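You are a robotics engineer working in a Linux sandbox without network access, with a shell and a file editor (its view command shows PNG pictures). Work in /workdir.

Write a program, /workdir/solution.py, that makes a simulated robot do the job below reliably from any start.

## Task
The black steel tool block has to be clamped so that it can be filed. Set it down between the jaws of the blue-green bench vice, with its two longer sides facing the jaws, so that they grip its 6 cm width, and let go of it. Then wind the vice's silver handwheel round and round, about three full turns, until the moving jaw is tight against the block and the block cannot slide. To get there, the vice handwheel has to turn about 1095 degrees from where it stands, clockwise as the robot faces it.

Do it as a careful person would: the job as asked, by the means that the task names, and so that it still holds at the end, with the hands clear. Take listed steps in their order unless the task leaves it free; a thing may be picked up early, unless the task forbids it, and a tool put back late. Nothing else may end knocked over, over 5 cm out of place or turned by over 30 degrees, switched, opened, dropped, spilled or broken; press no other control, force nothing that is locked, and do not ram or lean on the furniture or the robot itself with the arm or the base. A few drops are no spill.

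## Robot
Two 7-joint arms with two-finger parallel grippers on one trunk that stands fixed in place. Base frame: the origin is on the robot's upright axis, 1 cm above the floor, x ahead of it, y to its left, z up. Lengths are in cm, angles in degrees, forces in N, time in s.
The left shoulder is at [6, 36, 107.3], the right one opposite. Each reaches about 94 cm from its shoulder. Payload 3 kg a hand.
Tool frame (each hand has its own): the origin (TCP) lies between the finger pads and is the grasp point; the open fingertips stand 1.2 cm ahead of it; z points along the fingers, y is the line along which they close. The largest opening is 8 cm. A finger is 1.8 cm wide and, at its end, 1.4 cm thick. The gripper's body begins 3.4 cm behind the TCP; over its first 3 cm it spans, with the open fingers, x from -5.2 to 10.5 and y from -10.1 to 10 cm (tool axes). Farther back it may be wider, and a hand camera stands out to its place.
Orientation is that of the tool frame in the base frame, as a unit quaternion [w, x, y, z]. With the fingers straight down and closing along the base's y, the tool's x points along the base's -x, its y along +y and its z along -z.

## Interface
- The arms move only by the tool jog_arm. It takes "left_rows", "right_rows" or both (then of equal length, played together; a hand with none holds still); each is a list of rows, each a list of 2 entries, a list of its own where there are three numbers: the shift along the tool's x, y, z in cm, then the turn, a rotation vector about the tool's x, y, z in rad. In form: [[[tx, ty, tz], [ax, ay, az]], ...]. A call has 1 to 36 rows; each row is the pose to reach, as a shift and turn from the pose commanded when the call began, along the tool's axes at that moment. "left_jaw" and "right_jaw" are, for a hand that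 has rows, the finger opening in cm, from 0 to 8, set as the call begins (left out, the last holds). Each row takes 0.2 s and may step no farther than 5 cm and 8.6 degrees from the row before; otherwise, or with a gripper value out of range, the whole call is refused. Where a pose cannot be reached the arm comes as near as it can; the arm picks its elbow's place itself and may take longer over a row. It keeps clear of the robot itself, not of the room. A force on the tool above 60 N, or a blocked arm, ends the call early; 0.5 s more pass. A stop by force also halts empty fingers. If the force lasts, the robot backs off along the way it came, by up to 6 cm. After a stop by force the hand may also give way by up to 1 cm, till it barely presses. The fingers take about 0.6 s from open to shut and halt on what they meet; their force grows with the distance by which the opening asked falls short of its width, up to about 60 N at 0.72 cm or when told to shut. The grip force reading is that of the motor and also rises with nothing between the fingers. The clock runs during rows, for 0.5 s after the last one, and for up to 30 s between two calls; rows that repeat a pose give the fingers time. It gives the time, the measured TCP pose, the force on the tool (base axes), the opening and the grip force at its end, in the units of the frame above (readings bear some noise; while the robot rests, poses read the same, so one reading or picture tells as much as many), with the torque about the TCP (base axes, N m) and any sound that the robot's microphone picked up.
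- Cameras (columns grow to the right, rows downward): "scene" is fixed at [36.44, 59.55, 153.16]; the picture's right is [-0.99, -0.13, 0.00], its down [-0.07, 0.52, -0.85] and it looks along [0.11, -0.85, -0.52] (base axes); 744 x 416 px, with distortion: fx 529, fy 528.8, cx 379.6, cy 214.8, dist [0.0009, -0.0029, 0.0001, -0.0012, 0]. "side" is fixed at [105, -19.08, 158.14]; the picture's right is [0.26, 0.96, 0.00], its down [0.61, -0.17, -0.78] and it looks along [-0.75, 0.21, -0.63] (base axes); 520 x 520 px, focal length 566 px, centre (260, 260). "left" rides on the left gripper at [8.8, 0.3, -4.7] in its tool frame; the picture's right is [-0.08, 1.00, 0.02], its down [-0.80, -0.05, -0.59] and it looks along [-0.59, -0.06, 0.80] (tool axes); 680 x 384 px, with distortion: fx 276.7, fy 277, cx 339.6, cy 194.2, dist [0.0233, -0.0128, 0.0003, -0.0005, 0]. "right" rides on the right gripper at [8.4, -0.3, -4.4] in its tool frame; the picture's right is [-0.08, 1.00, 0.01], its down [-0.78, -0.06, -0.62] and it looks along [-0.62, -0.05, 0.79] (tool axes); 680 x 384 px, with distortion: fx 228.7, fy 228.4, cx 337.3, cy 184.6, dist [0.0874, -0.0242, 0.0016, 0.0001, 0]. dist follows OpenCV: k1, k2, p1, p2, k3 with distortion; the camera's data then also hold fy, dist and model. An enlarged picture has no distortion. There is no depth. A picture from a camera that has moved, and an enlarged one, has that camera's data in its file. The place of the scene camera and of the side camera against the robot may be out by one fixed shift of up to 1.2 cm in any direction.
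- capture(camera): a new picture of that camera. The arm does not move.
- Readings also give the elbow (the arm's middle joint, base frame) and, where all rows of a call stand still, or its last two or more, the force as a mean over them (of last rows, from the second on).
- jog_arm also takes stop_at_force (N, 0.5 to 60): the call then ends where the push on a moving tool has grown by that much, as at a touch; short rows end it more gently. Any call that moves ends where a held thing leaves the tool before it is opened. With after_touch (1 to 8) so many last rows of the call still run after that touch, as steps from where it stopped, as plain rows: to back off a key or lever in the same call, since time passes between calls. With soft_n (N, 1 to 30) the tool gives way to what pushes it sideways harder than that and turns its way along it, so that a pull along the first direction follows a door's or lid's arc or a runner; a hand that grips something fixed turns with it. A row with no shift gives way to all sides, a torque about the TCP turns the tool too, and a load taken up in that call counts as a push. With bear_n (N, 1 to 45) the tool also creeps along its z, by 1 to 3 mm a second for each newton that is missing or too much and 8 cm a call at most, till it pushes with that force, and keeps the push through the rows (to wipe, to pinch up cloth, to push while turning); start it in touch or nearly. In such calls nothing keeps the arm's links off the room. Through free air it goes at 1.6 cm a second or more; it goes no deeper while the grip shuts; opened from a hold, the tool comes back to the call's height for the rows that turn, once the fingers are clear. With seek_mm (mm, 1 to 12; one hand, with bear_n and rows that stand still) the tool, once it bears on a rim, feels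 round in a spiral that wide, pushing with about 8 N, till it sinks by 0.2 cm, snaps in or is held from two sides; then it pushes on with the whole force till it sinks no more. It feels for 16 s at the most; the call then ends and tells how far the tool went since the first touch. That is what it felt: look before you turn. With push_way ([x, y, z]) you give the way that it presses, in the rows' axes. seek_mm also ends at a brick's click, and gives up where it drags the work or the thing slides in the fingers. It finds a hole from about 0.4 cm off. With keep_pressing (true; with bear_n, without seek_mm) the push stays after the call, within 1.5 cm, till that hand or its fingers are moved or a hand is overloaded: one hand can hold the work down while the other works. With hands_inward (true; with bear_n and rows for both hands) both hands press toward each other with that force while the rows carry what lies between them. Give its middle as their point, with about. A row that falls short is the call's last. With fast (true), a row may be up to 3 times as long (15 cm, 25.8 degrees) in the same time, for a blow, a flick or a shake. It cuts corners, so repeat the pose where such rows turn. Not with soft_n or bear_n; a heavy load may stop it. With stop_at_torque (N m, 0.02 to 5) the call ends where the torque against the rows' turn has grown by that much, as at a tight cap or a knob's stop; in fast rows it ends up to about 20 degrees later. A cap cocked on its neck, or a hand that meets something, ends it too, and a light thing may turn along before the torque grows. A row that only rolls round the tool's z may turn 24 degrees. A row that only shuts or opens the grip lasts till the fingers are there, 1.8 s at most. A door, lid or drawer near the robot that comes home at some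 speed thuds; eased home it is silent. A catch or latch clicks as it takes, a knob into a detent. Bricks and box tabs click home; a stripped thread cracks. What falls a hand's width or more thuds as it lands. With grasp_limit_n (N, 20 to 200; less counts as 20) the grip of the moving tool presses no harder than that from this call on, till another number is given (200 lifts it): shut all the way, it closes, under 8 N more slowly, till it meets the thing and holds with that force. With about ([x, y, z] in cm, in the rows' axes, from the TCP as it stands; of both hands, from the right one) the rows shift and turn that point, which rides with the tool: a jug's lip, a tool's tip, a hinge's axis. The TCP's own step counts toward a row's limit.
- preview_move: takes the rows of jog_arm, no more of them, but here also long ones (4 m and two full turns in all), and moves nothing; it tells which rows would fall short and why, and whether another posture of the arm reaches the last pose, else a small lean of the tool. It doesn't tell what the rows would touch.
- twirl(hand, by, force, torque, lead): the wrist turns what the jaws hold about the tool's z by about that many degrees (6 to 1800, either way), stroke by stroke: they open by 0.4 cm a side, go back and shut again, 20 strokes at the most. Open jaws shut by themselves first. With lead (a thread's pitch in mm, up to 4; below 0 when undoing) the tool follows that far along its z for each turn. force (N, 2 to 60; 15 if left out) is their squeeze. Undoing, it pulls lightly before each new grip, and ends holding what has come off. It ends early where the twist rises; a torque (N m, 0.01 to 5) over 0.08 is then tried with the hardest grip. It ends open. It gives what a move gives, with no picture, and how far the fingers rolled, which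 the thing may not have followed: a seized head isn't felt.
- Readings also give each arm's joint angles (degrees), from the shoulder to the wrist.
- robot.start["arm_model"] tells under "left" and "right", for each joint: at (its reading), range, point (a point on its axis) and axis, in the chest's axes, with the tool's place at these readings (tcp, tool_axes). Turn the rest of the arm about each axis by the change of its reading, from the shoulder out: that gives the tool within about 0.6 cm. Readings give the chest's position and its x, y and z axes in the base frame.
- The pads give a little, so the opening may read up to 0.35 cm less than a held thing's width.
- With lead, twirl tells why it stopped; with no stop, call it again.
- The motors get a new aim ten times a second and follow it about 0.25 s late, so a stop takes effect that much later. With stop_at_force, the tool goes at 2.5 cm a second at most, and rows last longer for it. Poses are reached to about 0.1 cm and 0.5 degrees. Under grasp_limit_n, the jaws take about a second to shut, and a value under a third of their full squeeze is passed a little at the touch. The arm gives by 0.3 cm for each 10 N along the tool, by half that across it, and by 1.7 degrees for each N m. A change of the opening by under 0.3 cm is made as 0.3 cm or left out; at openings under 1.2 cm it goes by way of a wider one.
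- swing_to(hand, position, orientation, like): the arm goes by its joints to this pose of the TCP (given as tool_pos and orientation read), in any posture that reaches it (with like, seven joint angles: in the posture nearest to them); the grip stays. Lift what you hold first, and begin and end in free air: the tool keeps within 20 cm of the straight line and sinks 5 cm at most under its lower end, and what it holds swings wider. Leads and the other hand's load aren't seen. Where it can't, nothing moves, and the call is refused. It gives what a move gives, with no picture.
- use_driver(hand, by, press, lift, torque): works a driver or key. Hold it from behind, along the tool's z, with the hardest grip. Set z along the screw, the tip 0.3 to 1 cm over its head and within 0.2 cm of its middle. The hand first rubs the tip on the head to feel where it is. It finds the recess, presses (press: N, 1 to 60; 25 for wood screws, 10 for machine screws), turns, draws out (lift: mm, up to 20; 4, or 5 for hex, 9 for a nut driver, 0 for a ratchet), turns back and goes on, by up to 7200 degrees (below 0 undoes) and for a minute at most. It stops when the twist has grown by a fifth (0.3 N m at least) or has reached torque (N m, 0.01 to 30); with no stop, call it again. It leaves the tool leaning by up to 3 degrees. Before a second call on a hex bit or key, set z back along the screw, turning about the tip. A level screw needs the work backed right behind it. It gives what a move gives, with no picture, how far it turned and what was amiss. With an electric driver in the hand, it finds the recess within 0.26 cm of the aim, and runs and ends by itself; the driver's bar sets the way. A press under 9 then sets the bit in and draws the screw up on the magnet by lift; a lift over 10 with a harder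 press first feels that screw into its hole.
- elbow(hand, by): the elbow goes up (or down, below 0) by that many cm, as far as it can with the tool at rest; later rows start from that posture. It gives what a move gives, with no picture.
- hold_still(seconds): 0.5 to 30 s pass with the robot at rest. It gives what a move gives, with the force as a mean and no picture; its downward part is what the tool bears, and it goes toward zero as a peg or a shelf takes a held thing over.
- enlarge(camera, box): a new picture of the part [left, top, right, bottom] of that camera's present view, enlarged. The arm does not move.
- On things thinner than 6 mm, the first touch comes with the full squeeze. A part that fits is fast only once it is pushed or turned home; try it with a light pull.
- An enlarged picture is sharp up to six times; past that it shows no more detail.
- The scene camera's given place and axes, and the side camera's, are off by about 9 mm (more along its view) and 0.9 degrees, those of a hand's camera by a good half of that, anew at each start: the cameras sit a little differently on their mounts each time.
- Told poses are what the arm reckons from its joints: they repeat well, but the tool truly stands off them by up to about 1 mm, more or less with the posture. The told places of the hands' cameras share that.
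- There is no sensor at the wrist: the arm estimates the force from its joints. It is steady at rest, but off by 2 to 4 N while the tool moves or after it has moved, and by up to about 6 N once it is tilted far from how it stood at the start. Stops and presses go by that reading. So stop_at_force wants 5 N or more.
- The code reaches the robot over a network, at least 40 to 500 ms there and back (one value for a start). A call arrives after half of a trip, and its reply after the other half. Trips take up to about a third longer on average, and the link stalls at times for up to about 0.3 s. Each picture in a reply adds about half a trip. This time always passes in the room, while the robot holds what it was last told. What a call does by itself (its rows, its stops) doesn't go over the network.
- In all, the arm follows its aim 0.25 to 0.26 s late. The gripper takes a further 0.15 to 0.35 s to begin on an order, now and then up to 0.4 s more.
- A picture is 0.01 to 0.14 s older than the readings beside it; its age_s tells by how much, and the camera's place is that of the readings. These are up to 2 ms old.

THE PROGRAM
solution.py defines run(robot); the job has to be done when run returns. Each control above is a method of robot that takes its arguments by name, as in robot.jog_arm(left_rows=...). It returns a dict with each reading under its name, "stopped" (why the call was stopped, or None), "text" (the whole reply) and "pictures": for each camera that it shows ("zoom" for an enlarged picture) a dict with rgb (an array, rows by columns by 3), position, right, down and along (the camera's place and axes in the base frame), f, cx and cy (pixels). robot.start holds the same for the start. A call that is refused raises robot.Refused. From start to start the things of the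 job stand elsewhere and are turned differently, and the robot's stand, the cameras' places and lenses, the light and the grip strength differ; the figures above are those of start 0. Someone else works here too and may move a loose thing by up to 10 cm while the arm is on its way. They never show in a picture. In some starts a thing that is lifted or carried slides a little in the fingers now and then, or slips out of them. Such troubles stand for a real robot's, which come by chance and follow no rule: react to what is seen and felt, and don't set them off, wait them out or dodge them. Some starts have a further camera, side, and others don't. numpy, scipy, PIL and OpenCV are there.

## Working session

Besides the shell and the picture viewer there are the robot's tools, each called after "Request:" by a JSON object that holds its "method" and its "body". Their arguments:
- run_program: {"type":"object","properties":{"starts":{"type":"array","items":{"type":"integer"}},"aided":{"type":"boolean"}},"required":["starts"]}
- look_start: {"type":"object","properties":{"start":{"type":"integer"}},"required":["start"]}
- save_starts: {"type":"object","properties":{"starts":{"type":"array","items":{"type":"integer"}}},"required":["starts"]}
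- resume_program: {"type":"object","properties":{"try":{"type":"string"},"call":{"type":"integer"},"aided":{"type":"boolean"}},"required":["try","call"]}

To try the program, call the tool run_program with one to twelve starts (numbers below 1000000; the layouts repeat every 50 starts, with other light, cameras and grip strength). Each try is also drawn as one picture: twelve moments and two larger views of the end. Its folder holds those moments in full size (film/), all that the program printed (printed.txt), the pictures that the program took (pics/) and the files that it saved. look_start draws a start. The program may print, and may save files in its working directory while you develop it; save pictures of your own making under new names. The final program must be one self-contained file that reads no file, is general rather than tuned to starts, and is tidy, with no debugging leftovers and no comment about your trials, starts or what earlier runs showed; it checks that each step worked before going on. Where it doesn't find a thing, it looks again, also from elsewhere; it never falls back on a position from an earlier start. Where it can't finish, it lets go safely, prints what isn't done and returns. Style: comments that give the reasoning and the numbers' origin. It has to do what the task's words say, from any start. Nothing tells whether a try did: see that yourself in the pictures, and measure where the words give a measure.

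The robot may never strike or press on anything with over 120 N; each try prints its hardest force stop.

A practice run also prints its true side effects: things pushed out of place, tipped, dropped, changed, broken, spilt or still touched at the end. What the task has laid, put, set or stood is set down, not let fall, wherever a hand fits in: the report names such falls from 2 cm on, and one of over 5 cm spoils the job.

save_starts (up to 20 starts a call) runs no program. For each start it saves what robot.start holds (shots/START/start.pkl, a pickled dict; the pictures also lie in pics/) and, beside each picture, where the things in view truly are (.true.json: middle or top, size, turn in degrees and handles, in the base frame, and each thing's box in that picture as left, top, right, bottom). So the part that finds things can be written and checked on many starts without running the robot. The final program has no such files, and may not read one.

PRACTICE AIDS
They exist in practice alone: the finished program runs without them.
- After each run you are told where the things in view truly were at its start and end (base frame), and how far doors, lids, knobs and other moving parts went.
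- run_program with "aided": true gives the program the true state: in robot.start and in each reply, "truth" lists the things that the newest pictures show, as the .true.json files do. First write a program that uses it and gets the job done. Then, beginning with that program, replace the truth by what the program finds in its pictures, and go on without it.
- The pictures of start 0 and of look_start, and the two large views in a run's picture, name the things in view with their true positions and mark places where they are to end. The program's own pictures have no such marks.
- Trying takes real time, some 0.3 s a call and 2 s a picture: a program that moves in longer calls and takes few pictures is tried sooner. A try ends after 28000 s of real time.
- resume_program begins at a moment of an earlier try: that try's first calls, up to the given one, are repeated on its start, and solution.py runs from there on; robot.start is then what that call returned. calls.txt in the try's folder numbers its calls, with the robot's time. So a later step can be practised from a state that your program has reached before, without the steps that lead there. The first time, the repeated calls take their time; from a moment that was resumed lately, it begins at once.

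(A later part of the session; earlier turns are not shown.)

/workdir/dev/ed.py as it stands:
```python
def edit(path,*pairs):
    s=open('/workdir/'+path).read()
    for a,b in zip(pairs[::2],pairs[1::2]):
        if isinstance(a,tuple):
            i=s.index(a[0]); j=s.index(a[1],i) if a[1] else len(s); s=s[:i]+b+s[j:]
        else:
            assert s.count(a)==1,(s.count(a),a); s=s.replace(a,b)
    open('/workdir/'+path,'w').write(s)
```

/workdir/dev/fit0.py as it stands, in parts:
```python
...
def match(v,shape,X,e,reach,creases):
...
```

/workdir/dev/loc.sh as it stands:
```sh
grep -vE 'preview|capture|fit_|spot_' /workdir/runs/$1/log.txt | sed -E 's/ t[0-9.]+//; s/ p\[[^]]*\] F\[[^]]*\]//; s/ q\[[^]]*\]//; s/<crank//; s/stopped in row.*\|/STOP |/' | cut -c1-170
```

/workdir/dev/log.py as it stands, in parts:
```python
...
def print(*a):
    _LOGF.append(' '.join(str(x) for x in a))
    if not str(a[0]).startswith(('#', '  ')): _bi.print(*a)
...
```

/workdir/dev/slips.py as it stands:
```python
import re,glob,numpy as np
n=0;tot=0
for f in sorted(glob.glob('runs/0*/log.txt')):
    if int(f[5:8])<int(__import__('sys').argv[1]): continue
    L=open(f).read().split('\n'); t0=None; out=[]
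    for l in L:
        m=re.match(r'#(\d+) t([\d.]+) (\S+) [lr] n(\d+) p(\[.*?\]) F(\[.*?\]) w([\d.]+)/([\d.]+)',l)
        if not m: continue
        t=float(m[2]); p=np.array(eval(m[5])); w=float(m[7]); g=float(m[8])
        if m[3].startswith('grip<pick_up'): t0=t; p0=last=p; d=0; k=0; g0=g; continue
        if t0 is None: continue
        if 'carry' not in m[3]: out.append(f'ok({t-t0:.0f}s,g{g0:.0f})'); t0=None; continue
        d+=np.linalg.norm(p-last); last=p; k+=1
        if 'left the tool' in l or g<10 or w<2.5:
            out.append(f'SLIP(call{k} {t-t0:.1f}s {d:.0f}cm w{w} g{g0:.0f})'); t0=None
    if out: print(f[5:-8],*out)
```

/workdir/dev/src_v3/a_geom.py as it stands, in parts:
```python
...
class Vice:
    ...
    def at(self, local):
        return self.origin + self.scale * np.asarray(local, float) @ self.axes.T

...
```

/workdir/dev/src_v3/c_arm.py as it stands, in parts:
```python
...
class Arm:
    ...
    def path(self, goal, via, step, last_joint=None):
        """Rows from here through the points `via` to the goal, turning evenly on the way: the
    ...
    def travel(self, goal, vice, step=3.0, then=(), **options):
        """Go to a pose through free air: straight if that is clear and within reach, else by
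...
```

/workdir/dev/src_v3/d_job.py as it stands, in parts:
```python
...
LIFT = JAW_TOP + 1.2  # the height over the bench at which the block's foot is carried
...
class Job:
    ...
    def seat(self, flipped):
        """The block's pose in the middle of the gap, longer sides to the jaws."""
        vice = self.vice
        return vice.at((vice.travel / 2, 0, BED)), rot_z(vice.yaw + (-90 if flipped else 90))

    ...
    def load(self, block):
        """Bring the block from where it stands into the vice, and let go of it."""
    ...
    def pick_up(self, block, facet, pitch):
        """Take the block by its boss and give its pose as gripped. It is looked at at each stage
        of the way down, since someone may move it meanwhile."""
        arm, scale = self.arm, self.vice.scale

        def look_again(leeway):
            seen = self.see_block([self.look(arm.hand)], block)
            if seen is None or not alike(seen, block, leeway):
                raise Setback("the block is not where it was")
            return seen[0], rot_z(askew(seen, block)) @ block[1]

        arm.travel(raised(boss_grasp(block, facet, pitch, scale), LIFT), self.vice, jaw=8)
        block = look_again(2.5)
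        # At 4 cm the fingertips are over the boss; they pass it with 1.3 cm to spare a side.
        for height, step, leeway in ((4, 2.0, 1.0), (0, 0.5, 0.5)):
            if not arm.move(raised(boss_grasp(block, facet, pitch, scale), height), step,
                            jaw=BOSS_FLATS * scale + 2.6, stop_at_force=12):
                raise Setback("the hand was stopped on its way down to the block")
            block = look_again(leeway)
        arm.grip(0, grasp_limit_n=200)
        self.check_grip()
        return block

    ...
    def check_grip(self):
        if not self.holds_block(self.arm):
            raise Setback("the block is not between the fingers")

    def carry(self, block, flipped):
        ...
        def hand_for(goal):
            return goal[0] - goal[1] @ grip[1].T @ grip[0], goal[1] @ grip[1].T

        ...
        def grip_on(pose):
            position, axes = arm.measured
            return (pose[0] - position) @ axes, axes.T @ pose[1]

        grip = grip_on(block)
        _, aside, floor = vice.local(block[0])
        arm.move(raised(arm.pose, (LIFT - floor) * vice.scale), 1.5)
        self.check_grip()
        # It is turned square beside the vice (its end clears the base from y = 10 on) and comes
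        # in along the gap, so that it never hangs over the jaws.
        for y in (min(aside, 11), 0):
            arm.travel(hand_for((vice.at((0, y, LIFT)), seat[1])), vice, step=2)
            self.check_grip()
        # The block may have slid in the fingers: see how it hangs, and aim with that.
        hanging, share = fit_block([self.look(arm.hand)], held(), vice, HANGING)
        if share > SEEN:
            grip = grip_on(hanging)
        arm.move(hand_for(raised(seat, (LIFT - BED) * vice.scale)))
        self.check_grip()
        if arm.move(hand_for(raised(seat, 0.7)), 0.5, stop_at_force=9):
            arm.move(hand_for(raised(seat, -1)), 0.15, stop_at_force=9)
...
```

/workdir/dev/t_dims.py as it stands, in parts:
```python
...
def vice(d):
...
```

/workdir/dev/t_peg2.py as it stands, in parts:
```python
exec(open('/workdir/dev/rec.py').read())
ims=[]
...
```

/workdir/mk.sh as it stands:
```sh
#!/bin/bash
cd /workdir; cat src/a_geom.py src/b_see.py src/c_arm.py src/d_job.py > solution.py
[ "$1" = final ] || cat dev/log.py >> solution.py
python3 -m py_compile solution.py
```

```bash
cd /workdir && cat dev/rec.py; python3 - <<'EOF'
import pickle, numpy as np, cv2
ims=[]
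for s in (0,5,1):
    rec=pickle.load(open(f'/workdir/runs/029_start{s}/rec.pkl','rb'))
    row=[r[3]['pictures'][r[2]]['rgb'] for r in rec[-2:]]
    ims.append(np.hstack(row))
    print([t for t in rec[-1][3]['truth'] if t['name']=='tool block'])
cv2.imwrite('/workdir/pics/m.png',np.vstack(ims)[:,:,::-1])
EOF
```

```text
import sys,pickle,glob; sys.path.insert(0,'/workdir')
src=''.join(open(f'/workdir/src/{n}.py').read() for n in ('a_geom','b_see','c_arm','d_job')); exec(src)
def views_of(run):
    out=[]
    for n,st,cam,rep,mounts,vv,arm in pickle.load(open(f'/workdir/runs/{run}/rec.pkl','rb')):
        v=View(cam,rep['pictures'][cam],mounts[cam],arm); v.n=n; v.st=st; v.rgb=np.array(rep['pictures'][cam]['rgb'],np.uint8); v.vice=None if vv is None else Vice(vv); v.arm=arm
        v.T={t['name']:t for t in rep.get('truth',[])}; out.append(v)
    return out
def true_block(v):
    b=v.T.get('tool block')
    return None if b is None else (np.array([*b['centre'][:2],b['foot_top_z'][0]]),rot_z(b['yaw']))
def draw(v,shape=None,corners=None,gamma=0.7):
    im=(255*(v.rgb[...,::-1]/255.)**gamma).astype(np.uint8).copy()
    if shape is not None:
        for p in v.project(between(corners,*shape.edge_samples(corners,v.eye))): cv2.circle(im,tuple(int(round(x)) for x in p),1,(0,255,0),-1)
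    cv2.putText(im,f'{v.n} {v.st[:30]}',(5,15),0,.5,(0,255,255),1)
    return im
def sheet(ims,cols=2,path='/workdir/pics/m.png',k=1):
    ims=[cv2.resize(i,(int(680*k),int(384*k)),interpolation=cv2.INTER_AREA) for i in ims]; ims+=[ims[0]*0]*(-len(ims)%cols)
    cv2.imwrite(path,np.vstack([np.hstack(ims[i:i+cols]) for i in range(0,len(ims),cols)]))
[{'name': 'tool block', 'centre': [62.5, 3.3, 90.4], 'size': [7.3, 6.2, 6.2], 'yaw': 106.0, 'tilt': 124, 'foot_top_z': [85.7, 95.2]}]
[{'name': 'tool block', 'centre': [66.3, 7.9, 84.2], 'size': [6.6, 5.6, 5.6], 'yaw': 81.0, 'tilt': 90, 'foot_top_z': [80.9, 87.5]}]
[{'name': 'tool block', 'centre': [63.6, -5.1, 81.1], 'size': [6.5, 5.5, 5.5], 'yaw': -123.0, 'tilt': 90, 'foot_top_z': [77.9, 84.3]}]
```

View /workdir/pics/m.png

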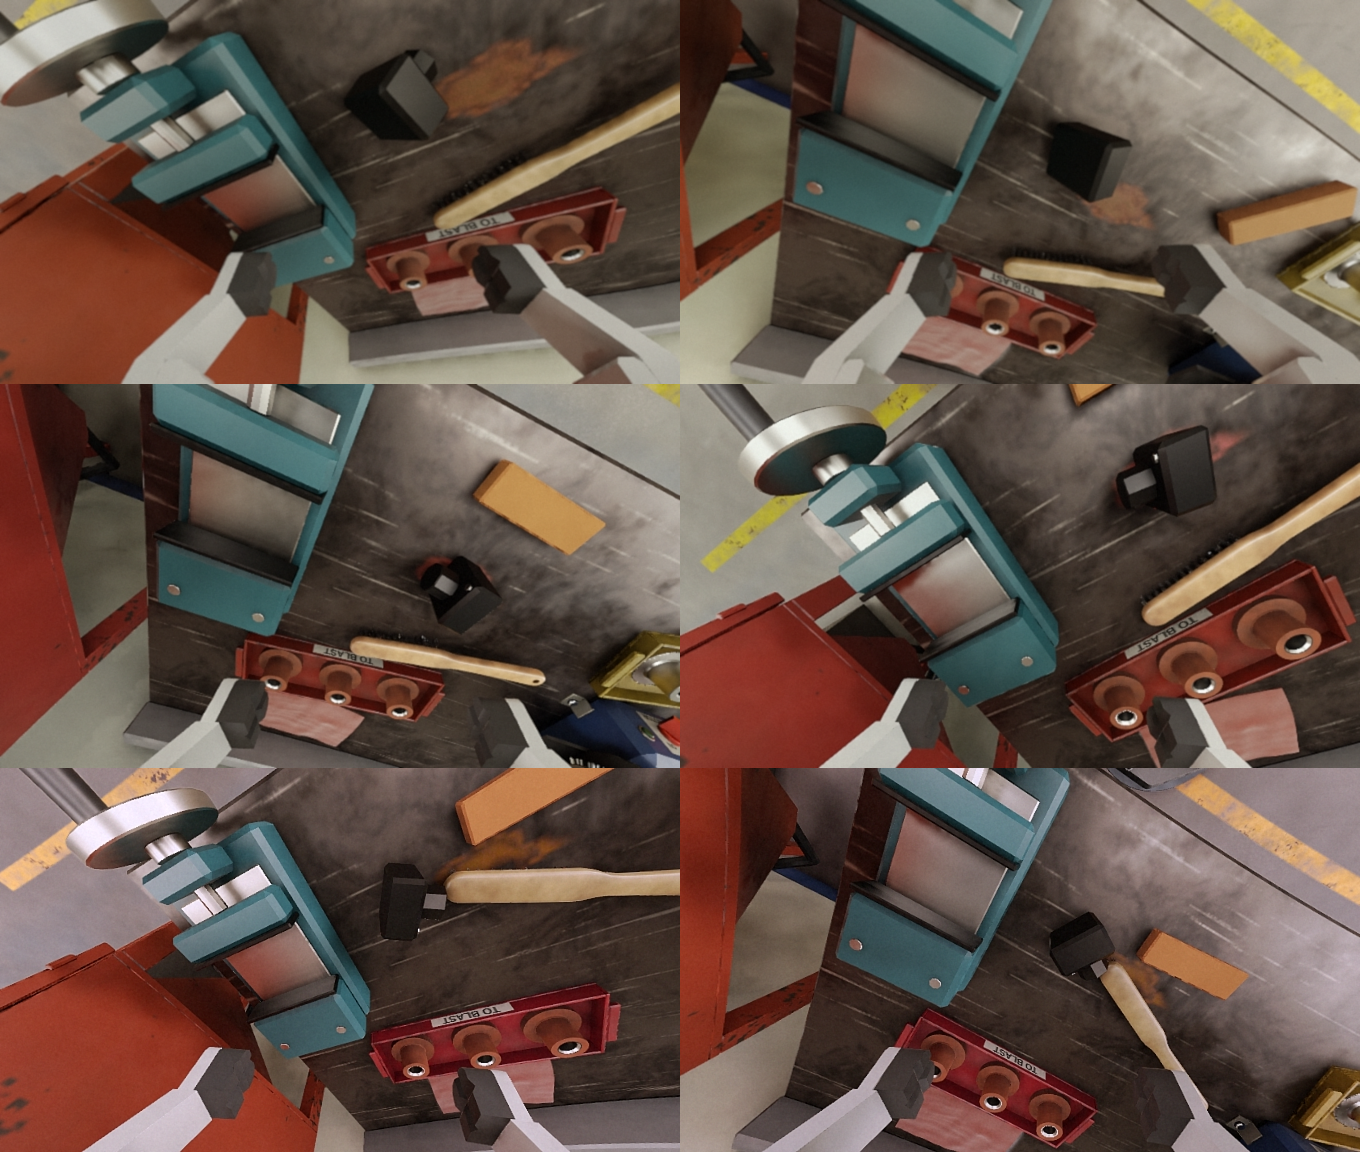

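```bash
cd /workdir && cat > dev/slide.py <<'EOF'
import re,glob,sys,numpy as np
for f in sorted(glob.glob('runs/0*/log.txt')):
    if int(f[5:8])<int(sys.argv[1]): continue
    L=open(f).read().split('\n'); out=[]; s=1; wt=None
    for l in L:
        if 'fit_vice' in l: s=eval(l.split('fit_vice')[1])[4]
        m=re.match(r'#(\d+) t([\d.]+) (\S+) [lr] n(\d+) p(\[.*?\]) F(\[.*?\]) w([\d.]+)/([\d.]+)',l)
        if not m: continue
        p=np.array(eval(m[5])); F=eval(m[6])
        if m[3].startswith('grip<pick_up'): p0=p; wt=None; w0=m[7]
        if 'carry' in m[3]:
            if wt is None: wt=F[2]
            if 'left the tool' in l: out.append('LOST'+('(thud)' if 'thud' in l else ''))
            elif 'changed by as much' in l: out.append(f'slid {p[2]-p0[2]-5.6*s:.2f} wt {wt} g {m[8]} w {w0}>{m[7]}')
    if out: print(f[5:-8],*out)
EOF
python3 dev/slide.py 13
```

```text
013_start2 slid -0.03 wt -9.4 g 35.3 w 3.55>3.55
013_start7 slid 0.01 wt -8.4 g 44.1 w 3.57>3.55
013_start9 slid -0.07 wt -9.8 g 54.7 w 3.53>3.53
014_start1 slid -0.08 wt -12.1 g 53.3 w 3.06>3.07
014_start17 slid -0.02 wt -9.8 g 32.3 w 3.12>3.12
014_start19 slid -0.04 wt -9.0 g 62.2 w 3.16>3.16
014_start31 slid 0.01 wt -9.9 g 29.2 w 3.45>3.45
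014_start36 slid 0.01 wt -11.0 g 50.3 w 3.2>3.2
014_start7 slid -0.02 wt -8.3 g 44.3 w 3.57>3.55
016_start51 slid -0.02 wt -12.9 g 24.6 w 3.07>3.07
016_start54 slid -0.01 wt -9.9 g 51.3 w 3.46>3.46
016_start55 slid -0.05 wt -11.2 g 41.7 w 3.14>3.14
016_start56 slid -0.02 wt -13.2 g 60.4 w 3.17>3.17
016_start58 slid -0.01 wt -12.2 g 49.7 w 3.47>3.47
016_start60 slid -0.04 wt -11.0 g 40.1 w 3.1>3.1
016_start61 LOST(thud) slid -0.04 wt -12.0 g 37.0 w 3.54>3.54
016_start62 slid -0.09 wt -16.1 g 49.7 w 3.52>3.52
016_start63 LOST(thud) slid -0.02 wt -10.8 g 42.2 w 3.43>3.43
016_start64 slid -0.01 wt -11.1 g 28.2 w 3.22>3.22
016_start65 slid -0.00 wt -12.0 g 35.3 w 3.16>3.16
016_start66 slid 0.01 wt -10.3 g 31.4 w 3.42>3.42
017_start36 slid -0.02 wt -10.0 g 49.4 w 3.2>3.2
017_start61 LOST(thud) LOST slid -0.04 wt -11.3 g 37.2 w 3.54>3.54
017_start66 slid -0.04 wt -9.1 g 31.5 w 3.42>3.42
018_start52 slid 2.86 wt -12.5 g 0.1 w 3.55>3.55 slid -6.03 wt -13.3 g 52.3 w 3.55>3.55
018_start57 slid 0.03 wt -11.0 g 25.6 w 3.57>3.57
018_start66 slid 0.00 wt -10.3 g 31.4 w 3.42>3.42
018_start68 slid -0.06 wt -11.4 g 55.4 w 3.2>3.2
018_start70 LOST LOST slid -0.03 wt -14.2 g 45.2 w 3.08>3.08
019_start36 LOST slid -0.03 wt -10.8 g 49.8 w 3.2>3.2
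019_start57 slid 0.03 wt -11.9 g 26.7 w 3.57>3.57
019_start66 LOST LOST LOST LOST LOST slid -0.03 wt -9.9 g 30.5 w 3.42>3.42
023_start36 LOST LOST slid -0.04 wt -11.3 g 50.1 w 3.2>3.2
023_start52 slid -0.04 wt -11.2 g 51.7 w 3.55>3.55
023_start57 slid -0.00 wt -11.0 g 26.0 w 3.57>3.57
023_start66 slid -0.03 wt -11.7 g 31.4 w 3.42>3.42
024_start52 slid -0.07 wt -13.2 g 52.2 w 3.55>3.55
024_start57 slid 0.00 wt -11.6 g 25.9 w 3.57>3.57
024_start66 slid 0.01 wt -10.2 g 30.9 w 3.42>3.42
025_start57 slid 0.02 wt -11.0 g 25.6 w 3.57>3.57
028_start102 slid -0.06 wt -9.5 g 29.9 w 3.55>3.55
028_start107 slid -0.01 wt -10.3 g 21.2 w 3.57>3.57
028_start57 slid 0.01 wt -12.2 g 25.6 w 3.57>3.57
029_start11 LOST
```

```bash
cd /workdir && python3 - <<'EOF'
import sys; sys.path.insert(0,'/workdir/dev')
from ed import edit
edit('src/d_job.py',
('''        # It is turned square beside the vice''','''            self.check_grip()
        # The block may have slid'''),
'''        # It is turned square beside the vice (its end clears the base from y = 10 on) and comes
        # in along the gap in one go, so that it hangs over edges as little as it can.
        for y, step in ((min(aside, 11), 2), (0, 4)):
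            arm.travel(hand_for((vice.at((0, y, LIFT)), seat[1])), vice, step)
''')
EOF
./mk.sh
```

```text
(no output)
```

Request:
{"method": "run_program", "body": {"starts": [67,69,71,72,73,74,75,76,77,78,79,80]}}

```text
start 67: the program ran to its end; ended at 254 s after 153 calls; force stops 0; side effects: none; picture: runs/030_start67/film.png
truly, at the start (base frame, cm): tool block middle [54.8, 1.9, 81.9], turned 123.0 degrees; vice jaws top [66.5, -8.7, 84.4], turned -87.0 degrees; vice handwheel middle [52.2, -9.5, 86.3], turned to -0.0 degrees (shut 0.0, open 360.0); wire wheel brush middle [81.3, 39.0, 94.1], turned to 0.0 degrees (shut 0.0, open 360.0); blast cabinet door middle [59.6, -54.5, 100.2], turned to 0.0 degrees (shut 0.0, open 110.0); oilstone middle [65.0, 12.3, 80.1], turned -100.0 degrees; vice jaw middle [61.1, -9.0, 86.0], slid to -0.0 (shut -1.4, open 2.3); wire brush middle [77.0, 11.7, 81.0], turned -91.0 degrees; burred hub middle [58.0, 46.5, 81.6], turned 100.0 degrees; wire wheel motor switch middle [71.1, 51.6, 83.8], turned to 0.0 degrees (shut 0.0, open 90.0); rusty hub middle [89.3, 19.7, 81.6], turned -178.0 degrees
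truly, at the end (base frame, cm): tool block middle [67.3, -8.5, 87.2], turned 93.0 degrees; vice jaws top [66.5, -8.7, 84.4], turned -87.0 degrees; vice handwheel middle [52.2, -9.6, 86.3], turned to 1102.2 degrees (shut 0.0, open 360.0); vice jaw middle [62.8, -8.9, 86.0], slid to 1.72 (shut -1.4, open 2.3); oilstone middle [65.0, 12.3, 80.1], turned -100.0 degrees; wire brush middle [77.0, 11.7, 81.0], turned -91.0 degrees; rusty hub middle [89.5, 0.9, 81.6], turned -173.0 degrees; rusty hub middle [89.5, 10.3, 81.6], turned 63.0 degrees; finishing bench right drawer middle [72.6, 9.4, 67.3], slid to 0.0 (shut 0.0, open 34.9); blast cabinet door middle [59.6, -54.5, 100.2], turned to 0.0 degrees (shut 0.0, open 110.0); to blast tray middle [89.7, 10.3, 80.3], turned -88.0 degrees
truly, parts that move: vice handwheel turns from 0 (shut) to 360 (open) degrees: -0 at the start, -0 to 1103.1 on the way, 1102.2 at the end; wire wheel brush turns from 0 (shut) to 360 (open) degrees: 0 at the start, 0 to 0 on the way, 0 at the end; blast cabinet door turns from 0 (shut) to 110 (open) degrees: 0 at the start, 0 to 0 on the way, 0 at the end; vice jaw slides from -14 (shut) to 23 (open) mm: -0 at the start, -0 to 17.3 on the way, 17.2 at the end; wire wheel motor switch turns from 0 (shut) to 90 (open) degrees: 0 at the start, 0 to 0 on the way, 0 at the end; finishing bench right drawer slides from 0 (shut) to 349 (open) mm: 0 at the start, 0 to 0 on the way, 0 at the end
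The block is clamped; the handwheel has turned 1102 degrees.

start 69: the program ran to its end; ended at 251 s after 157 calls; force stops 0; side effects: none; picture: runs/030_start69/film.png
truly, at the start (base frame, cm): tool block middle [67.6, -9.1, 82.8], turned 174.0 degrees; vice jaws top [69.3, -18.7, 85.3], turned -96.0 degrees; vice handwheel middle [55.0, -17.2, 87.2], turned to -0.0 degrees (shut 0.0, open 360.0); vice jaw middle [63.9, -18.1, 86.9], slid to -0.0 (shut -1.4, open 2.4); blast cabinet door middle [55.3, -63.3, 101.3], turned to 0.0 degrees (shut 0.0, open 110.0)
truly, at the end (base frame, cm): tool block middle [70.2, -18.8, 88.1], turned 84.0 degrees; vice jaws top [69.3, -18.7, 85.3], turned -96.0 degrees; vice handwheel middle [55.0, -17.3, 87.2], turned to 1103.3 degrees (shut 0.0, open 360.0); vice jaw middle [65.6, -18.3, 86.9], slid to 1.74 (shut -1.4, open 2.4); oilstone middle [70.1, 9.7, 81.0], turned -118.0 degrees; wire brush middle [83.8, 6.4, 81.8], turned -105.0 degrees
truly, parts that move: vice handwheel turns from 0 (shut) to 360 (open) degrees: -0 at the start, -0.1 to 1103.7 on the way, 1103.3 at the end; vice jaw slides from -14 (shut) to 24 (open) mm: -0 at the start, -0 to 17.4 on the way, 17.4 at the end; blast cabinet door turns from 0 (shut) to 110 (open) degrees: 0 at the start, 0 to 0 on the way, 0 at the end; wire wheel brush turns from 0 (shut) to 360 (open) degrees: 0 at the start, 0 to 0 on the way, 0 at the end
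The block is clamped; the handwheel has turned 1103 degrees.

start 71: the program ran to its end; ended at 243 s after 151 calls; force stops 0; side effects: none; picture: runs/030_start71/film.png
truly, at the start (base frame, cm): tool block middle [62.7, 13.5, 82.9], turned 1.0 degrees; vice jaws top [64.2, -0.2, 85.3], turned -84.0 degrees; vice handwheel middle [50.0, -1.7, 87.3], turned to 0.0 degrees (shut 0.0, open 360.0); vice jaw middle [58.8, -0.8, 86.9], slid to 0.0 (shut -1.4, open 2.3); oilstone middle [53.3, 27.6, 81.1], turned -59.0 degrees; blast cabinet door middle [59.9, -46.2, 101.2], turned to 0.0 degrees (shut 0.0, open 110.0); wire brush middle [73.5, 29.4, 82.0], turned -81.0 degrees; wire wheel brush middle [76.3, 48.2, 95.1], turned to 0.0 degrees (shut 0.0, open 360.0)
truly, at the end (base frame, cm): tool block middle [65.0, 0.0, 88.1], turned -84.0 degrees; vice jaws top [64.2, -0.2, 85.3], turned -84.0 degrees; vice handwheel middle [50.0, -1.8, 87.2], turned to 1102.1 degrees (shut 0.0, open 360.0); vice jaw middle [60.5, -0.6, 86.9], slid to 1.72 (shut -1.4, open 2.3); oilstone middle [53.3, 27.6, 81.1], turned -59.0 degrees; rusty hub middle [87.7, 12.9, 82.6], turned -163.0 degrees; blast cabinet door middle [59.9, -46.2, 101.2], turned to 0.0 degrees (shut 0.0, open 110.0); wire brush middle [73.5, 29.4, 82.0], turned -81.0 degrees; finishing bench right drawer middle [69.3, 18.2, 68.3], slid to 0.0 (shut 0.0, open 34.9)
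truly, parts that move: vice handwheel turns from 0 (shut) to 360 (open) degrees: 0 at the start, 0 to 1102.2 on the way, 1102.1 at the end; vice jaw slides from -14 (shut) to 23 (open) mm: 0 at the start, 0 to 17.2 on the way, 17.2 at the end; blast cabinet door turns from 0 (shut) to 110 (open) degrees: 0 at the start, 0 to 0 on the way, 0 at the end; wire wheel brush turns from 0 (shut) to 360 (open) degrees: 0 at the start, 0 to 0 on the way, 0 at the end; finishing bench right drawer slides from 0 (shut) to 349 (open) mm: 0 at the start, 0 to 0 on the way, 0 at the end
The block is clamped; the handwheel has turned 1102 degrees.

start 72: the program ran to its end; ended at 309 s after 157 calls; force stops 0; side effects: none; picture: runs/030_start72/film.png
truly, at the start (base frame, cm): tool block middle [59.5, 14.1, 89.9], turned -9.0 degrees; vice jaws top [69.7, -8.2, 92.6], turned -90.0 degrees; vice handwheel middle [54.0, -8.3, 94.8], turned to -0.0 degrees (shut 0.0, open 360.0); vice jaw middle [63.7, -8.3, 94.4], slid to -0.0 (shut -1.5, open 2.6); oilstone middle [61.5, 33.5, 88.0], turned -142.0 degrees; blast cabinet door middle [59.9, -57.9, 110.0], turned to 0.0 degrees (shut 0.0, open 110.0)
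truly, at the end (base frame, cm): tool block middle [70.6, -8.0, 95.7], turned -90.0 degrees; vice jaws top [69.7, -8.2, 92.6], turned -90.0 degrees; vice handwheel middle [54.0, -8.5, 94.7], turned to 1100.8 degrees (shut 0.0, open 360.0); vice jaw middle [65.6, -8.3, 94.4], slid to 1.88 (shut -1.5, open 2.6); blast cabinet door middle [59.9, -57.9, 110.0], turned to 0.0 degrees (shut 0.0, open 110.0); wire brush middle [83.0, 20.0, 88.9], turned -97.0 degrees
truly, parts that move: vice handwheel turns from 0 (shut) to 360 (open) degrees: -0 at the start, -0.7 to 1101.4 on the way, 1100.8 at the end; vice jaw slides from -15 (shut) to 26 (open) mm: -0 at the start, -0 to 18.9 on the way, 18.8 at the end; blast cabinet door turns from 0 (shut) to 110 (open) degrees: 0 at the start, 0 to 0 on the way, 0 at the end; finishing bench right drawer slides from 0 (shut) to 382 (open) mm: 0 at the start, 0 to 0 on the way, 0 at the end; wire wheel brush turns from 0 (shut) to 360 (open) degrees: 0 at the start, 0 to 0 on the way, 0 at the end
The block is clamped; the handwheel has turned 1101 degrees.

start 73: the program ran to its end; ended at 305 s after 154 calls; force stops 0; side effects: none; picture: runs/030_start73/film.png
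truly, at the start (base frame, cm): tool block middle [57.5, -5.6, 89.9], turned 14.0 degrees; vice jaws top [61.6, -23.6, 92.5], turned -97.0 degrees; vice handwheel middle [46.2, -21.8, 94.7], turned to 0.0 degrees (shut 0.0, open 360.0); oilstone middle [58.0, 7.8, 87.9], turned -48.0 degrees; vice jaw middle [55.7, -22.9, 94.3], slid to 0.0 (shut -1.5, open 2.6); wire brush middle [77.6, 5.6, 88.9], turned -90.0 degrees; blast cabinet door middle [45.9, -71.6, 109.9], turned to 0.0 degrees (shut 0.0, open 110.0); wire wheel brush middle [86.2, 25.1, 103.2], turned to 0.0 degrees (shut 0.0, open 360.0)
truly, at the end (base frame, cm): tool block middle [62.6, -23.6, 95.6], turned -97.0 degrees; vice jaws top [61.6, -23.6, 92.5], turned -97.0 degrees; vice handwheel middle [46.1, -22.0, 94.6], turned to 1099.7 degrees (shut 0.0, open 360.0); vice jaw middle [57.6, -23.2, 94.3], slid to 1.88 (shut -1.5, open 2.6); blast cabinet door middle [45.9, -71.6, 109.9], turned to 0.0 degrees (shut 0.0, open 110.0); oilstone middle [58.0, 7.8, 87.9], turned -48.0 degrees; wire brush middle [77.6, 5.6, 88.9], turned -90.0 degrees
truly, parts that move: vice handwheel turns from 0 (shut) to 360 (open) degrees: 0 at the start, -0.4 to 1100.1 on the way, 1099.7 at the end; vice jaw slides from -15 (shut) to 26 (open) mm: 0 at the start, 0 to 18.8 on the way, 18.8 at the end; blast cabinet door turns from 0 (shut) to 110 (open) degrees: 0 at the start, 0 to 0 on the way, 0 at the end; wire wheel brush turns from 0 (shut) to 360 (open) degrees: 0 at the start, 0 to 0 on the way, 0 at the end
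The block is clamped; the handwheel has turned 1099 degrees.

start 74: the program ran to its end; ended at 264 s after 167 calls; force stops 0; side effects: none; picture: runs/030_start74/film.png
truly, at the start (base frame, cm): tool block middle [61.0, 5.8, 82.9], turned 98.0 degrees; vice jaws top [70.4, -6.1, 85.4], turned -83.0 degrees; vice handwheel middle [56.0, -7.8, 87.4], turned to 0.0 degrees (shut 0.0, open 360.0); blast cabinet door middle [66.4, -52.9, 101.5], turned to 0.0 degrees (shut 0.0, open 110.0); wire wheel brush middle [82.2, 43.2, 95.3], turned to 0.0 degrees (shut 0.0, open 360.0); oilstone middle [61.3, 19.1, 81.1], turned -63.0 degrees; wire brush middle [76.8, 25.2, 81.9], turned -96.0 degrees; vice jaw middle [64.9, -6.7, 87.0], slid to 0.0 (shut -1.4, open 2.4); burred hub middle [57.7, 50.1, 82.6], turned 117.0 degrees; rusty hub middle [89.1, 31.3, 82.6], turned -167.0 degrees
truly, at the end (base frame, cm): tool block middle [71.3, -6.0, 88.2], turned 97.0 degrees; vice jaws top [70.4, -6.1, 85.4], turned -83.0 degrees; vice handwheel middle [56.0, -7.9, 87.3], turned to 1102.6 degrees (shut 0.0, open 360.0); vice jaw middle [66.6, -6.5, 87.0], slid to 1.75 (shut -1.4, open 2.4); blast cabinet door middle [66.4, -52.9, 101.5], turned to 0.0 degrees (shut 0.0, open 110.0); oilstone middle [61.3, 19.1, 81.1], turned -63.0 degrees; wire brush middle [76.8, 25.2, 81.9], turned -96.0 degrees
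truly, parts that move: vice handwheel turns from 0 (shut) to 360 (open) degrees: 0 at the start, -1.3 to 1102.9 on the way, 1102.6 at the end; blast cabinet door turns from 0 (shut) to 110 (open) degrees: 0 at the start, 0 to 0 on the way, 0 at the end; wire wheel brush turns from 0 (shut) to 360 (open) degrees: 0 at the start, 0 to 0 on the way, 0 at the end; vice jaw slides from -14 (shut) to 24 (open) mm: 0 at the start, 0 to 17.5 on the way, 17.5 at the end
Looking again, since the block is not where it was.
The block is clamped; the handwheel has turned 1103 degrees.

start 75: the program ran to its end; ended at 385 s after 207 calls; force stops 0; side effects: none; picture: runs/030_start75/film.png
truly, at the start (base frame, cm): tool block middle [64.5, 4.9, 92.6], turned -96.0 degrees; vice jaws top [72.3, -13.7, 95.3], turned -88.0 degrees; vice handwheel middle [56.3, -14.1, 97.5], turned to -0.0 degrees (shut 0.0, open 360.0); oilstone middle [67.3, 19.8, 90.6], turned -105.0 degrees; vice jaw middle [66.2, -13.9, 97.1], slid to -0.0 (shut -1.6, open 2.6)
truly, at the end (base frame, cm): tool block middle [73.3, -13.6, 98.5], turned -88.0 degrees; vice jaws top [72.3, -13.7, 95.3], turned -88.0 degrees; vice handwheel middle [56.3, -14.3, 97.5], turned to 1101.5 degrees (shut 0.0, open 360.0); vice jaw middle [68.1, -13.8, 97.1], slid to 1.94 (shut -1.6, open 2.6); blast cabinet door middle [63.4, -64.9, 113.1], turned to 0.0 degrees (shut 0.0, open 110.0); wire brush middle [83.9, 12.1, 91.5], turned -115.0 degrees; oilstone middle [67.3, 19.8, 90.6], turned -105.0 degrees
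truly, parts that move: vice handwheel turns from 0 (shut) to 360 (open) degrees: -0 at the start, -1.3 to 1101.7 on the way, 1101.5 at the end; vice jaw slides from -16 (shut) to 26 (open) mm: -0 at the start, -0 to 19.4 on the way, 19.4 at the end; finishing bench right drawer slides from 0 (shut) to 393 (open) mm: 0 at the start, 0 to 0 on the way, 0 at the end; wire wheel brush turns from 0 (shut) to 360 (open) degrees: 0 at the start, 0 to 0 on the way, 0 at the end; blast cabinet door turns from 0 (shut) to 110 (open) degrees: 0 at the start, 0 to 0 on the way, 0 at the end
Looking again, since the peg is not between the fingers.
The block is clamped; the handwheel has turned 1102 degrees.

start 76: the program ran to its end; ended at 262 s after 170 calls; force stops 0; side effects: none; picture: runs/030_start76/film.png
truly, at the start (base frame, cm): tool block middle [68.5, 8.1, 81.5], turned -103.0 degrees; vice jaws top [68.5, -6.8, 83.9], turned -89.0 degrees; vice handwheel middle [54.4, -7.1, 85.8], turned to 0.0 degrees (shut 0.0, open 360.0); blast cabinet door middle [60.3, -51.9, 99.6], turned to 0.0 degrees (shut 0.0, open 110.0); vice jaw middle [63.2, -6.9, 85.5], slid to 0.0 (shut -1.4, open 2.3); oilstone middle [61.4, 18.1, 79.7], turned -107.0 degrees
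truly, at the end (base frame, cm): tool block middle [69.4, -6.8, 86.7], turned -89.0 degrees; vice jaws top [68.5, -6.8, 83.9], turned -89.0 degrees; vice handwheel middle [54.4, -7.2, 85.8], turned to 1103.4 degrees (shut 0.0, open 360.0); vice jaw middle [64.9, -6.9, 85.5], slid to 1.71 (shut -1.4, open 2.3); blast cabinet door middle [60.3, -51.9, 99.6], turned to 0.0 degrees (shut 0.0, open 110.0); oilstone middle [61.4, 18.1, 79.7], turned -107.0 degrees; wire brush middle [75.7, 16.4, 80.6], turned -69.0 degrees; rusty hub middle [89.1, 2.7, 81.2], turned -176.0 degrees; rusty hub middle [89.6, 12.0, 81.2], turned 60.0 degrees; to blast tray middle [89.8, 12.0, 79.9], turned -92.0 degrees
truly, parts that move: vice handwheel turns from 0 (shut) to 360 (open) degrees: 0 at the start, -1.4 to 1103.5 on the way, 1103.4 at the end; blast cabinet door turns from 0 (shut) to 110 (open) degrees: 0 at the start, 0 to 0 on the way, 0 at the end; vice jaw slides from -14 (shut) to 23 (open) mm: 0 at the start, 0 to 17.1 on the way, 17.1 at the end; wire wheel brush turns from 0 (shut) to 360 (open) degrees: 0 at the start, 0 to 0 on the way, 0 at the end
Looking again, since the block is not where it was.
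The block is clamped; the handwheel has turned 1104 degrees.

start 77: the program ran to its end; ended at 364 s after 202 calls; force stops 0; side effects: none; picture: runs/030_start77/film.png
truly, at the start (base frame, cm): tool block middle [62.4, 6.4, 85.1], turned -164.0 degrees; vice jaws top [69.6, -13.4, 87.6], turned -93.0 degrees; vice handwheel middle [54.8, -12.6, 89.6], turned to -0.0 degrees (shut 0.0, open 360.0); blast cabinet door middle [57.7, -59.9, 104.1], turned to 0.0 degrees (shut 0.0, open 110.0); oilstone middle [67.1, 25.2, 83.2], turned -105.0 degrees; wire wheel brush middle [90.0, 34.4, 97.7], turned to 0.0 degrees (shut 0.0, open 360.0); wire brush middle [76.5, 7.6, 84.1], turned -34.0 degrees; burred hub middle [66.6, 45.3, 84.7], turned 107.0 degrees; vice jaw middle [64.0, -13.1, 89.2], slid to -0.0 (shut -1.5, open 2.4)
truly, at the end (base frame, cm): tool block middle [70.5, -13.4, 90.5], turned -93.0 degrees; vice jaws top [69.6, -13.4, 87.6], turned -93.0 degrees; vice handwheel middle [54.8, -12.8, 89.6], turned to 1101.0 degrees (shut 0.0, open 360.0); vice jaw middle [65.8, -13.2, 89.2], slid to 1.79 (shut -1.5, open 2.4); wire brush middle [76.5, 7.6, 84.1], turned -34.0 degrees; blast cabinet door middle [57.7, -59.9, 104.1], turned to 0.0 degrees (shut 0.0, open 110.0); oilstone middle [67.1, 25.2, 83.2], turned -105.0 degrees; rusty hub middle [95.3, -5.0, 84.7], turned -177.0 degrees; finishing bench right drawer middle [77.9, 4.7, 69.9], slid to 0.0 (shut 0.0, open 36.3)
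truly, parts that move: vice handwheel turns from 0 (shut) to 360 (open) degrees: -0 at the start, -0 to 1101.3 on the way, 1101 at the end; blast cabinet door turns from 0 (shut) to 110 (open) degrees: 0 at the start, 0 to 0 on the way, 0 at the end; wire wheel brush turns from 0 (shut) to 360 (open) degrees: 0 at the start, 0 to 0 on the way, 0 at the end; vice jaw slides from -15 (shut) to 24 (open) mm: -0 at the start, -0 to 17.9 on the way, 17.9 at the end; finishing bench right drawer slides from 0 (shut) to 363 (open) mm: 0 at the start, 0 to 0 on the way, 0 at the end
Looking again, since the right arm did not get through (stopped in row 10 (right hand): the held thing left the tool; the commanded pose is now the measured one).
Looking again, since the block is not between the fingers.
Looking again, since the block is not between the fingers.
The block is clamped; the handwheel has turned 1101 degrees.

start 78: the program ran to its end; ended at 314 s after 153 calls; force stops 0; side effects: none; picture: runs/030_start78/film.png
truly, at the start (base frame, cm): tool block middle [73.3, 11.3, 92.1], turned 70.0 degrees; vice jaws top [69.8, -11.2, 94.9], turned -93.0 degrees; vice handwheel middle [53.8, -10.4, 97.1], turned to -0.0 degrees (shut 0.0, open 360.0); blast cabinet door middle [56.8, -61.3, 112.6], turned to 0.0 degrees (shut 0.0, open 110.0); vice jaw middle [63.7, -10.9, 96.7], slid to -0.0 (shut -1.6, open 2.6); oilstone middle [65.0, 27.2, 90.2], turned -40.0 degrees
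truly, at the end (base frame, cm): tool block middle [70.7, -11.3, 98.0], turned 87.0 degrees; vice jaws top [69.8, -11.2, 94.9], turned -93.0 degrees; vice handwheel middle [53.8, -10.5, 97.0], turned to 1100.2 degrees (shut 0.0, open 360.0); vice jaw middle [65.6, -11.0, 96.7], slid to 1.92 (shut -1.6, open 2.6); wire brush middle [82.5, 20.1, 91.1], turned -76.0 degrees
truly, parts that move: vice handwheel turns from 0 (shut) to 360 (open) degrees: -0 at the start, -0 to 1100.3 on the way, 1100.2 at the end; blast cabinet door turns from 0 (shut) to 110 (open) degrees: 0 at the start, 0 to 0 on the way, 0 at the end; vice jaw slides from -16 (shut) to 26 (open) mm: -0 at the start, -0 to 19.2 on the way, 19.2 at the end; wire wheel brush turns from 0 (shut) to 360 (open) degrees: 0 at the start, 0 to 0 on the way, 0 at the end
The block is clamped; the handwheel has turned 1100 degrees.

start 79: the program ran to its end; ended at 247 s after 153 calls; force stops 0; side effects: none; picture: runs/030_start79/film.png
truly, at the start (base frame, cm): tool block middle [55.3, 1.7, 82.6], turned 169.0 degrees; vice jaws top [67.9, -9.8, 85.1], turned -85.0 degrees; vice handwheel middle [53.7, -11.0, 87.0], turned to 0.0 degrees (shut 0.0, open 360.0); vice jaw middle [62.5, -10.3, 86.7], slid to 0.0 (shut -1.4, open 2.4); blast cabinet door middle [62.5, -55.8, 101.0], turned to 0.0 degrees (shut 0.0, open 110.0); oilstone middle [63.8, 22.0, 80.8], turned -81.0 degrees; wire brush middle [71.0, 19.6, 81.7], turned -95.0 degrees
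truly, at the end (base frame, cm): tool block middle [68.8, -9.7, 87.9], turned 95.0 degrees; vice jaws top [67.9, -9.8, 85.1], turned -85.0 degrees; vice handwheel middle [53.7, -11.1, 87.0], turned to 1102.7 degrees (shut 0.0, open 360.0); vice jaw middle [64.2, -10.1, 86.7], slid to 1.73 (shut -1.4, open 2.4); wire brush middle [71.0, 19.6, 81.7], turned -95.0 degrees; rusty hub middle [87.7, -3.0, 82.3], turned -176.0 degrees; oilstone middle [63.8, 22.0, 80.8], turned -81.0 degrees; rusty hub middle [88.2, 6.4, 82.3], turned 60.0 degrees; to blast tray middle [88.4, 6.4, 81.0], turned -91.0 degrees; finishing bench right drawer middle [73.5, 8.6, 68.0], slid to 0.0 (shut 0.0, open 35.0)
truly, parts that move: vice handwheel turns from 0 (shut) to 360 (open) degrees: 0 at the start, 0 to 1103 on the way, 1102.7 at the end; vice jaw slides from -14 (shut) to 24 (open) mm: 0 at the start, 0 to 17.3 on the way, 17.3 at the end; blast cabinet door turns from 0 (shut) to 110 (open) degrees: 0 at the start, 0 to 0 on the way, 0 at the end; finishing bench right drawer slides from 0 (shut) to 350 (open) mm: 0 at the start, 0 to 0 on the way, 0 at the end; wire wheel brush turns from 0 (shut) to 360 (open) degrees: 0 at the start, 0 to 0 on the way, 0 at the end
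The block is clamped; the handwheel has turned 1103 degrees.

start 80: the program ran to its end; ended at 263 s after 155 calls; force stops 0; side effects: none; picture: runs/030_start80/film.png
truly, at the start (base frame, cm): tool block middle [58.6, 0.3, 82.7], turned 168.0 degrees; vice jaws top [70.0, -11.2, 85.1], turned -88.0 degrees; vice handwheel middle [55.8, -11.7, 87.1], turned to -0.0 degrees (shut 0.0, open 360.0); blast cabinet door middle [62.6, -56.7, 100.9], turned to 0.0 degrees (shut 0.0, open 110.0); vice jaw middle [64.6, -11.4, 86.7], slid to -0.0 (shut -1.4, open 2.3); oilstone middle [67.5, 13.0, 80.9], turned -130.0 degrees; wire brush middle [78.0, 19.7, 81.7], turned -103.0 degrees
truly, at the end (base frame, cm): tool block middle [70.9, -11.2, 87.9], turned -88.0 degrees; vice jaws top [70.0, -11.2, 85.1], turned -88.0 degrees; vice handwheel middle [55.8, -11.9, 87.0], turned to 1102.2 degrees (shut 0.0, open 360.0); vice jaw middle [66.3, -11.3, 86.7], slid to 1.72 (shut -1.4, open 2.3); oilstone middle [67.5, 13.0, 80.9], turned -130.0 degrees; wire brush middle [78.0, 19.7, 81.7], turned -103.0 degrees; rusty hub middle [91.9, -2.5, 82.3], turned -174.0 degrees; rusty hub middle [92.1, 6.9, 82.3], turned 62.0 degrees; to blast tray middle [92.3, 6.9, 81.0], turned -90.0 degrees; finishing bench right drawer middle [76.3, 6.9, 68.1], slid to 0.0 (shut 0.0, open 34.8)
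truly, parts that move: vice handwheel turns from 0 (shut) to 360 (open) degrees: -0 at the start, -0.8 to 1102.3 on the way, 1102.2 at the end; blast cabinet door turns from 0 (shut) to 110 (open) degrees: 0 at the start, 0 to 0 on the way, 0 at the end; vice jaw slides from -14 (shut) to 23 (open) mm: -0 at the start, -0 to 17.2 on the way, 17.2 at the end; finishing bench right drawer slides from 0 (shut) to 348 (open) mm: 0 at the start, 0 to 0 on the way, 0 at the end; wire wheel brush turns from 0 (shut) to 360 (open) degrees: 0 at the start, 0 to 0 on the way, 0 at the end
The block is clamped; the handwheel has turned 1103 degrees.
```

```bash
cd /workdir && dev/loc.sh 030_start75 | grep -B26 -A12 'Looking again' | grep -vE '^#[0-9]+ grip_peg' | cut -c1-140; grep 'approach_wheel \[' runs/030_start*/log.txt | cut -c6-70; python3 dev/slips.py 30 | grep SLIP
```

```text
#96 grip<grip_peg l n1 w2.05/16.5 |loc[-18.38, -3.49, -0.26] d[0.02, -0.01, -0.13] a0.2 Fv[9.0, -7.0, 0.0]
#97 sweep l n8 w2.09/17.0 |loc[-18.4, -1.73, -3.46] d[-0.0, -0.34, -0.03] a0.4 Fv[12.0, -13.0, 2.0]
    sweep [513.84, np.True_]
#99 move<grip_peg l n1 w3.31/0.0 |loc[-18.45, -1.45, -2.53] d[-0.05, 0.14, -0.2] a0.4 Fv[5.0, -1.0, -0.0]
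#100 grip<grip_peg l n1 w2.09/18.5 |loc[-18.47, -1.63, -2.6] d[-0.07, -0.05, -0.27] a0.3 Fv[7.0, -6.0, 2.0]
#101 sweep l n10 w2.05/16.9 |loc[-18.49, 2.03, -3.34] d[-0.09, -0.14, -0.26] a0.3 Fv[7.0, -12.0, -2.0]
    sweep [572.84, np.True_]
#103 move<grip_peg l n1 w3.38/0.1 |loc[-18.4, 2.06, -2.9] d[-0.0, 0.12, -0.24] a0.2 Fv[5.0, 2.0, -0.0]
#104 grip<grip_peg l n1 w2.05/18.2 |loc[-18.39, 2.07, -2.89] d[0.01, 0.12, -0.23] a0.2 Fv[5.0, 2.0, -1.0]
#105 sweep l n12 w2.09/20.0 |loc[-18.45, 3.42, 0.97] d[-0.05, 0.09, -1.41] a1.2 Fv[6.0, -8.0, -24.0]
    sweep [634.84, np.True_]
#107 move<grip_peg l n1 w3.31/0.0 |loc[-18.49, 3.78, 0.08] d[-0.1, 0.21, -0.16] a0.2 Fv[4.0, -0.0, 1.0]
#108 grip<grip_peg l n1 w2.01/17.7 |loc[-18.45, 3.43, 0.0] d[-0.05, -0.16, -0.24] a0.3 Fv[6.0, -7.0, -0.0]
#109 sweep l n9 w1.6/17.4 STOP |loc[-18.47, 2.44, 1.12] d[-0.07, 1.09, -3.38] a1.7 Fv[6.0, -6.0, -0.0]
#110 move<leave_wheel l n1 w1.6/16.6 |loc[-18.47, 2.44, 1.12] d[-0.2, 0.22, 0.01] a0.1 Fv[0.0, 0.0, 2.0]
#111 move<leave_wheel l n1 w1.6/17.2 |loc[-18.47, 2.44, 1.12] d[-0.21, 0.21, -0.04] a0.1 Fv[1.0, -1.0, -0.0]
#112 move<leave_wheel l n1 w1.6/17.3 |loc[-18.47, 2.44, 1.12] d[-0.23, 0.23, -0.03] a0.1 Fv[-2.0, 0.0, -0.0]
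#113 grip<leave_wheel l n1 w4.52/0.0 |loc[-18.47, 2.44, 1.12] d[-0.23, 0.23, -0.03] a0.1 Fv[3.0, -0.0, -0.0]
#114 move<leave_wheel l n9 w4.52/0.0 |loc[-18.31, 2.52, 8.97] d[0.16, 0.09, -0.04] a0.2 Fv[4.0, 1.0, 1.0]
#116 travel<look_at l n18 w8.02/0.1 |loc[-11.95, 1.38, 18.25] d[0.15, 0.13, 0.03] a0.4 Fv[2.0, 1.0, -1.0]
#119 travel<look_at l n16 w8.02/0.0 |loc[-15.24, -3.24, 17.24] d[0.04, -0.07, -0.06] a0.3 Fv[4.0, 2.0, -1.0]
#122 travel<look_at l n10 w8.02/0.0 |loc[-13.41, 0.41, 18.04] d[0.06, -0.04, -0.0] a0.2 Fv[1.0, -0.0, 0.0]
    read_wheel_and_jaw [72.329, -13.688, 89.326, 1.624, 1.059, -41.766, 1.087]
Looking again, since the peg is not between the fingers.
    plan_winding [['left', 30, 45], ['left', 0, 60], ['left', 0, 30], ['left', 60, 45]]
#125 travel<park r n4 w6.12/0.0 |loc[-36.73, -35.57, 28.5] d[-0.06, 0.06, -0.07] a0.2 Fv[1.0, -1.0, 0.0]
#127 travel<look_at l n8 w8.02/0.0 |loc[-12.06, 1.26, 18.17] d[0.03, 0.0, -0.05] a0.2 Fv[3.0, 1.0, -0.0]
#130 travel<look_at l n16 w8.02/0.1 |loc[-15.21, -3.23, 17.32] d[0.07, -0.05, 0.02] a0.3 Fv[2.0, 2.0, 0.0]
#133 travel<look_at l n10 w8.02/0.0 |loc[-13.43, 0.48, 18.03] d[0.04, 0.03, -0.02] a0.3 Fv[2.0, 1.0, 0.0]
    read_wheel_and_jaw [72.319, -13.699, 89.367, 1.589, 1.059, -41.868, 1.093]
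#136 travel<approach_wheel l n11 w4.71/0.0 |loc[-18.41, -1.59, 9.53] d[-0.01, -0.05, 0.03] a0.4 Fv[5.0, 0.0, -0.0]
    approach_wheel [30, 45]
#138 move l n16 w4.41/0.1 |loc[-18.42, 2.2, 3.07] d[-0.02, -0.0, 0.05] a0.4 Fv[2.0, 1.0, 0.0]
#140 move<grip_peg l n1 w3.19/0.1 |loc[-18.4, 2.35, 2.71] d[0.0, -0.03, -0.0] a0.3 Fv[3.0, 0.0, 1.0]
#141 grip<grip_peg l n1 w2.09/18.4 |loc[-18.43, 2.39, 2.69] d[-0.03, 0.01, -0.03] a0.4 Fv[3.0, -0.0, 1.0]
030_start67/log.txt:    approach_wheel [0, 45]
030_start69/log.txt:    approach_wheel [0, 45]
030_start71/log.txt:    approach_wheel [0, 45]
030_start72/log.txt:    approach_wheel [0, 45]
030_start73/log.txt:    approach_wheel [0, 45]
030_start74/log.txt:    approach_wheel [0, 45]
030_start75/log.txt:    approach_wheel [0, 45]
030_start75/log.txt:    approach_wheel [30, 45]
030_start76/log.txt:    approach_wheel [0, 45]
030_start77/log.txt:    approach_wheel [0, 45]
030_start78/log.txt:    approach_wheel [0, 45]
030_start79/log.txt:    approach_wheel [0, 45]
030_start80/log.txt:    approach_wheel [0, 45]
030_start77 SLIP(call2 5.5s 22cm w0.0 g50) SLIP(call1 2.3s 9cm w0.0 g50) SLIP(call1 1.8s 6cm w0.0 g50) ok(16s,g50)
```

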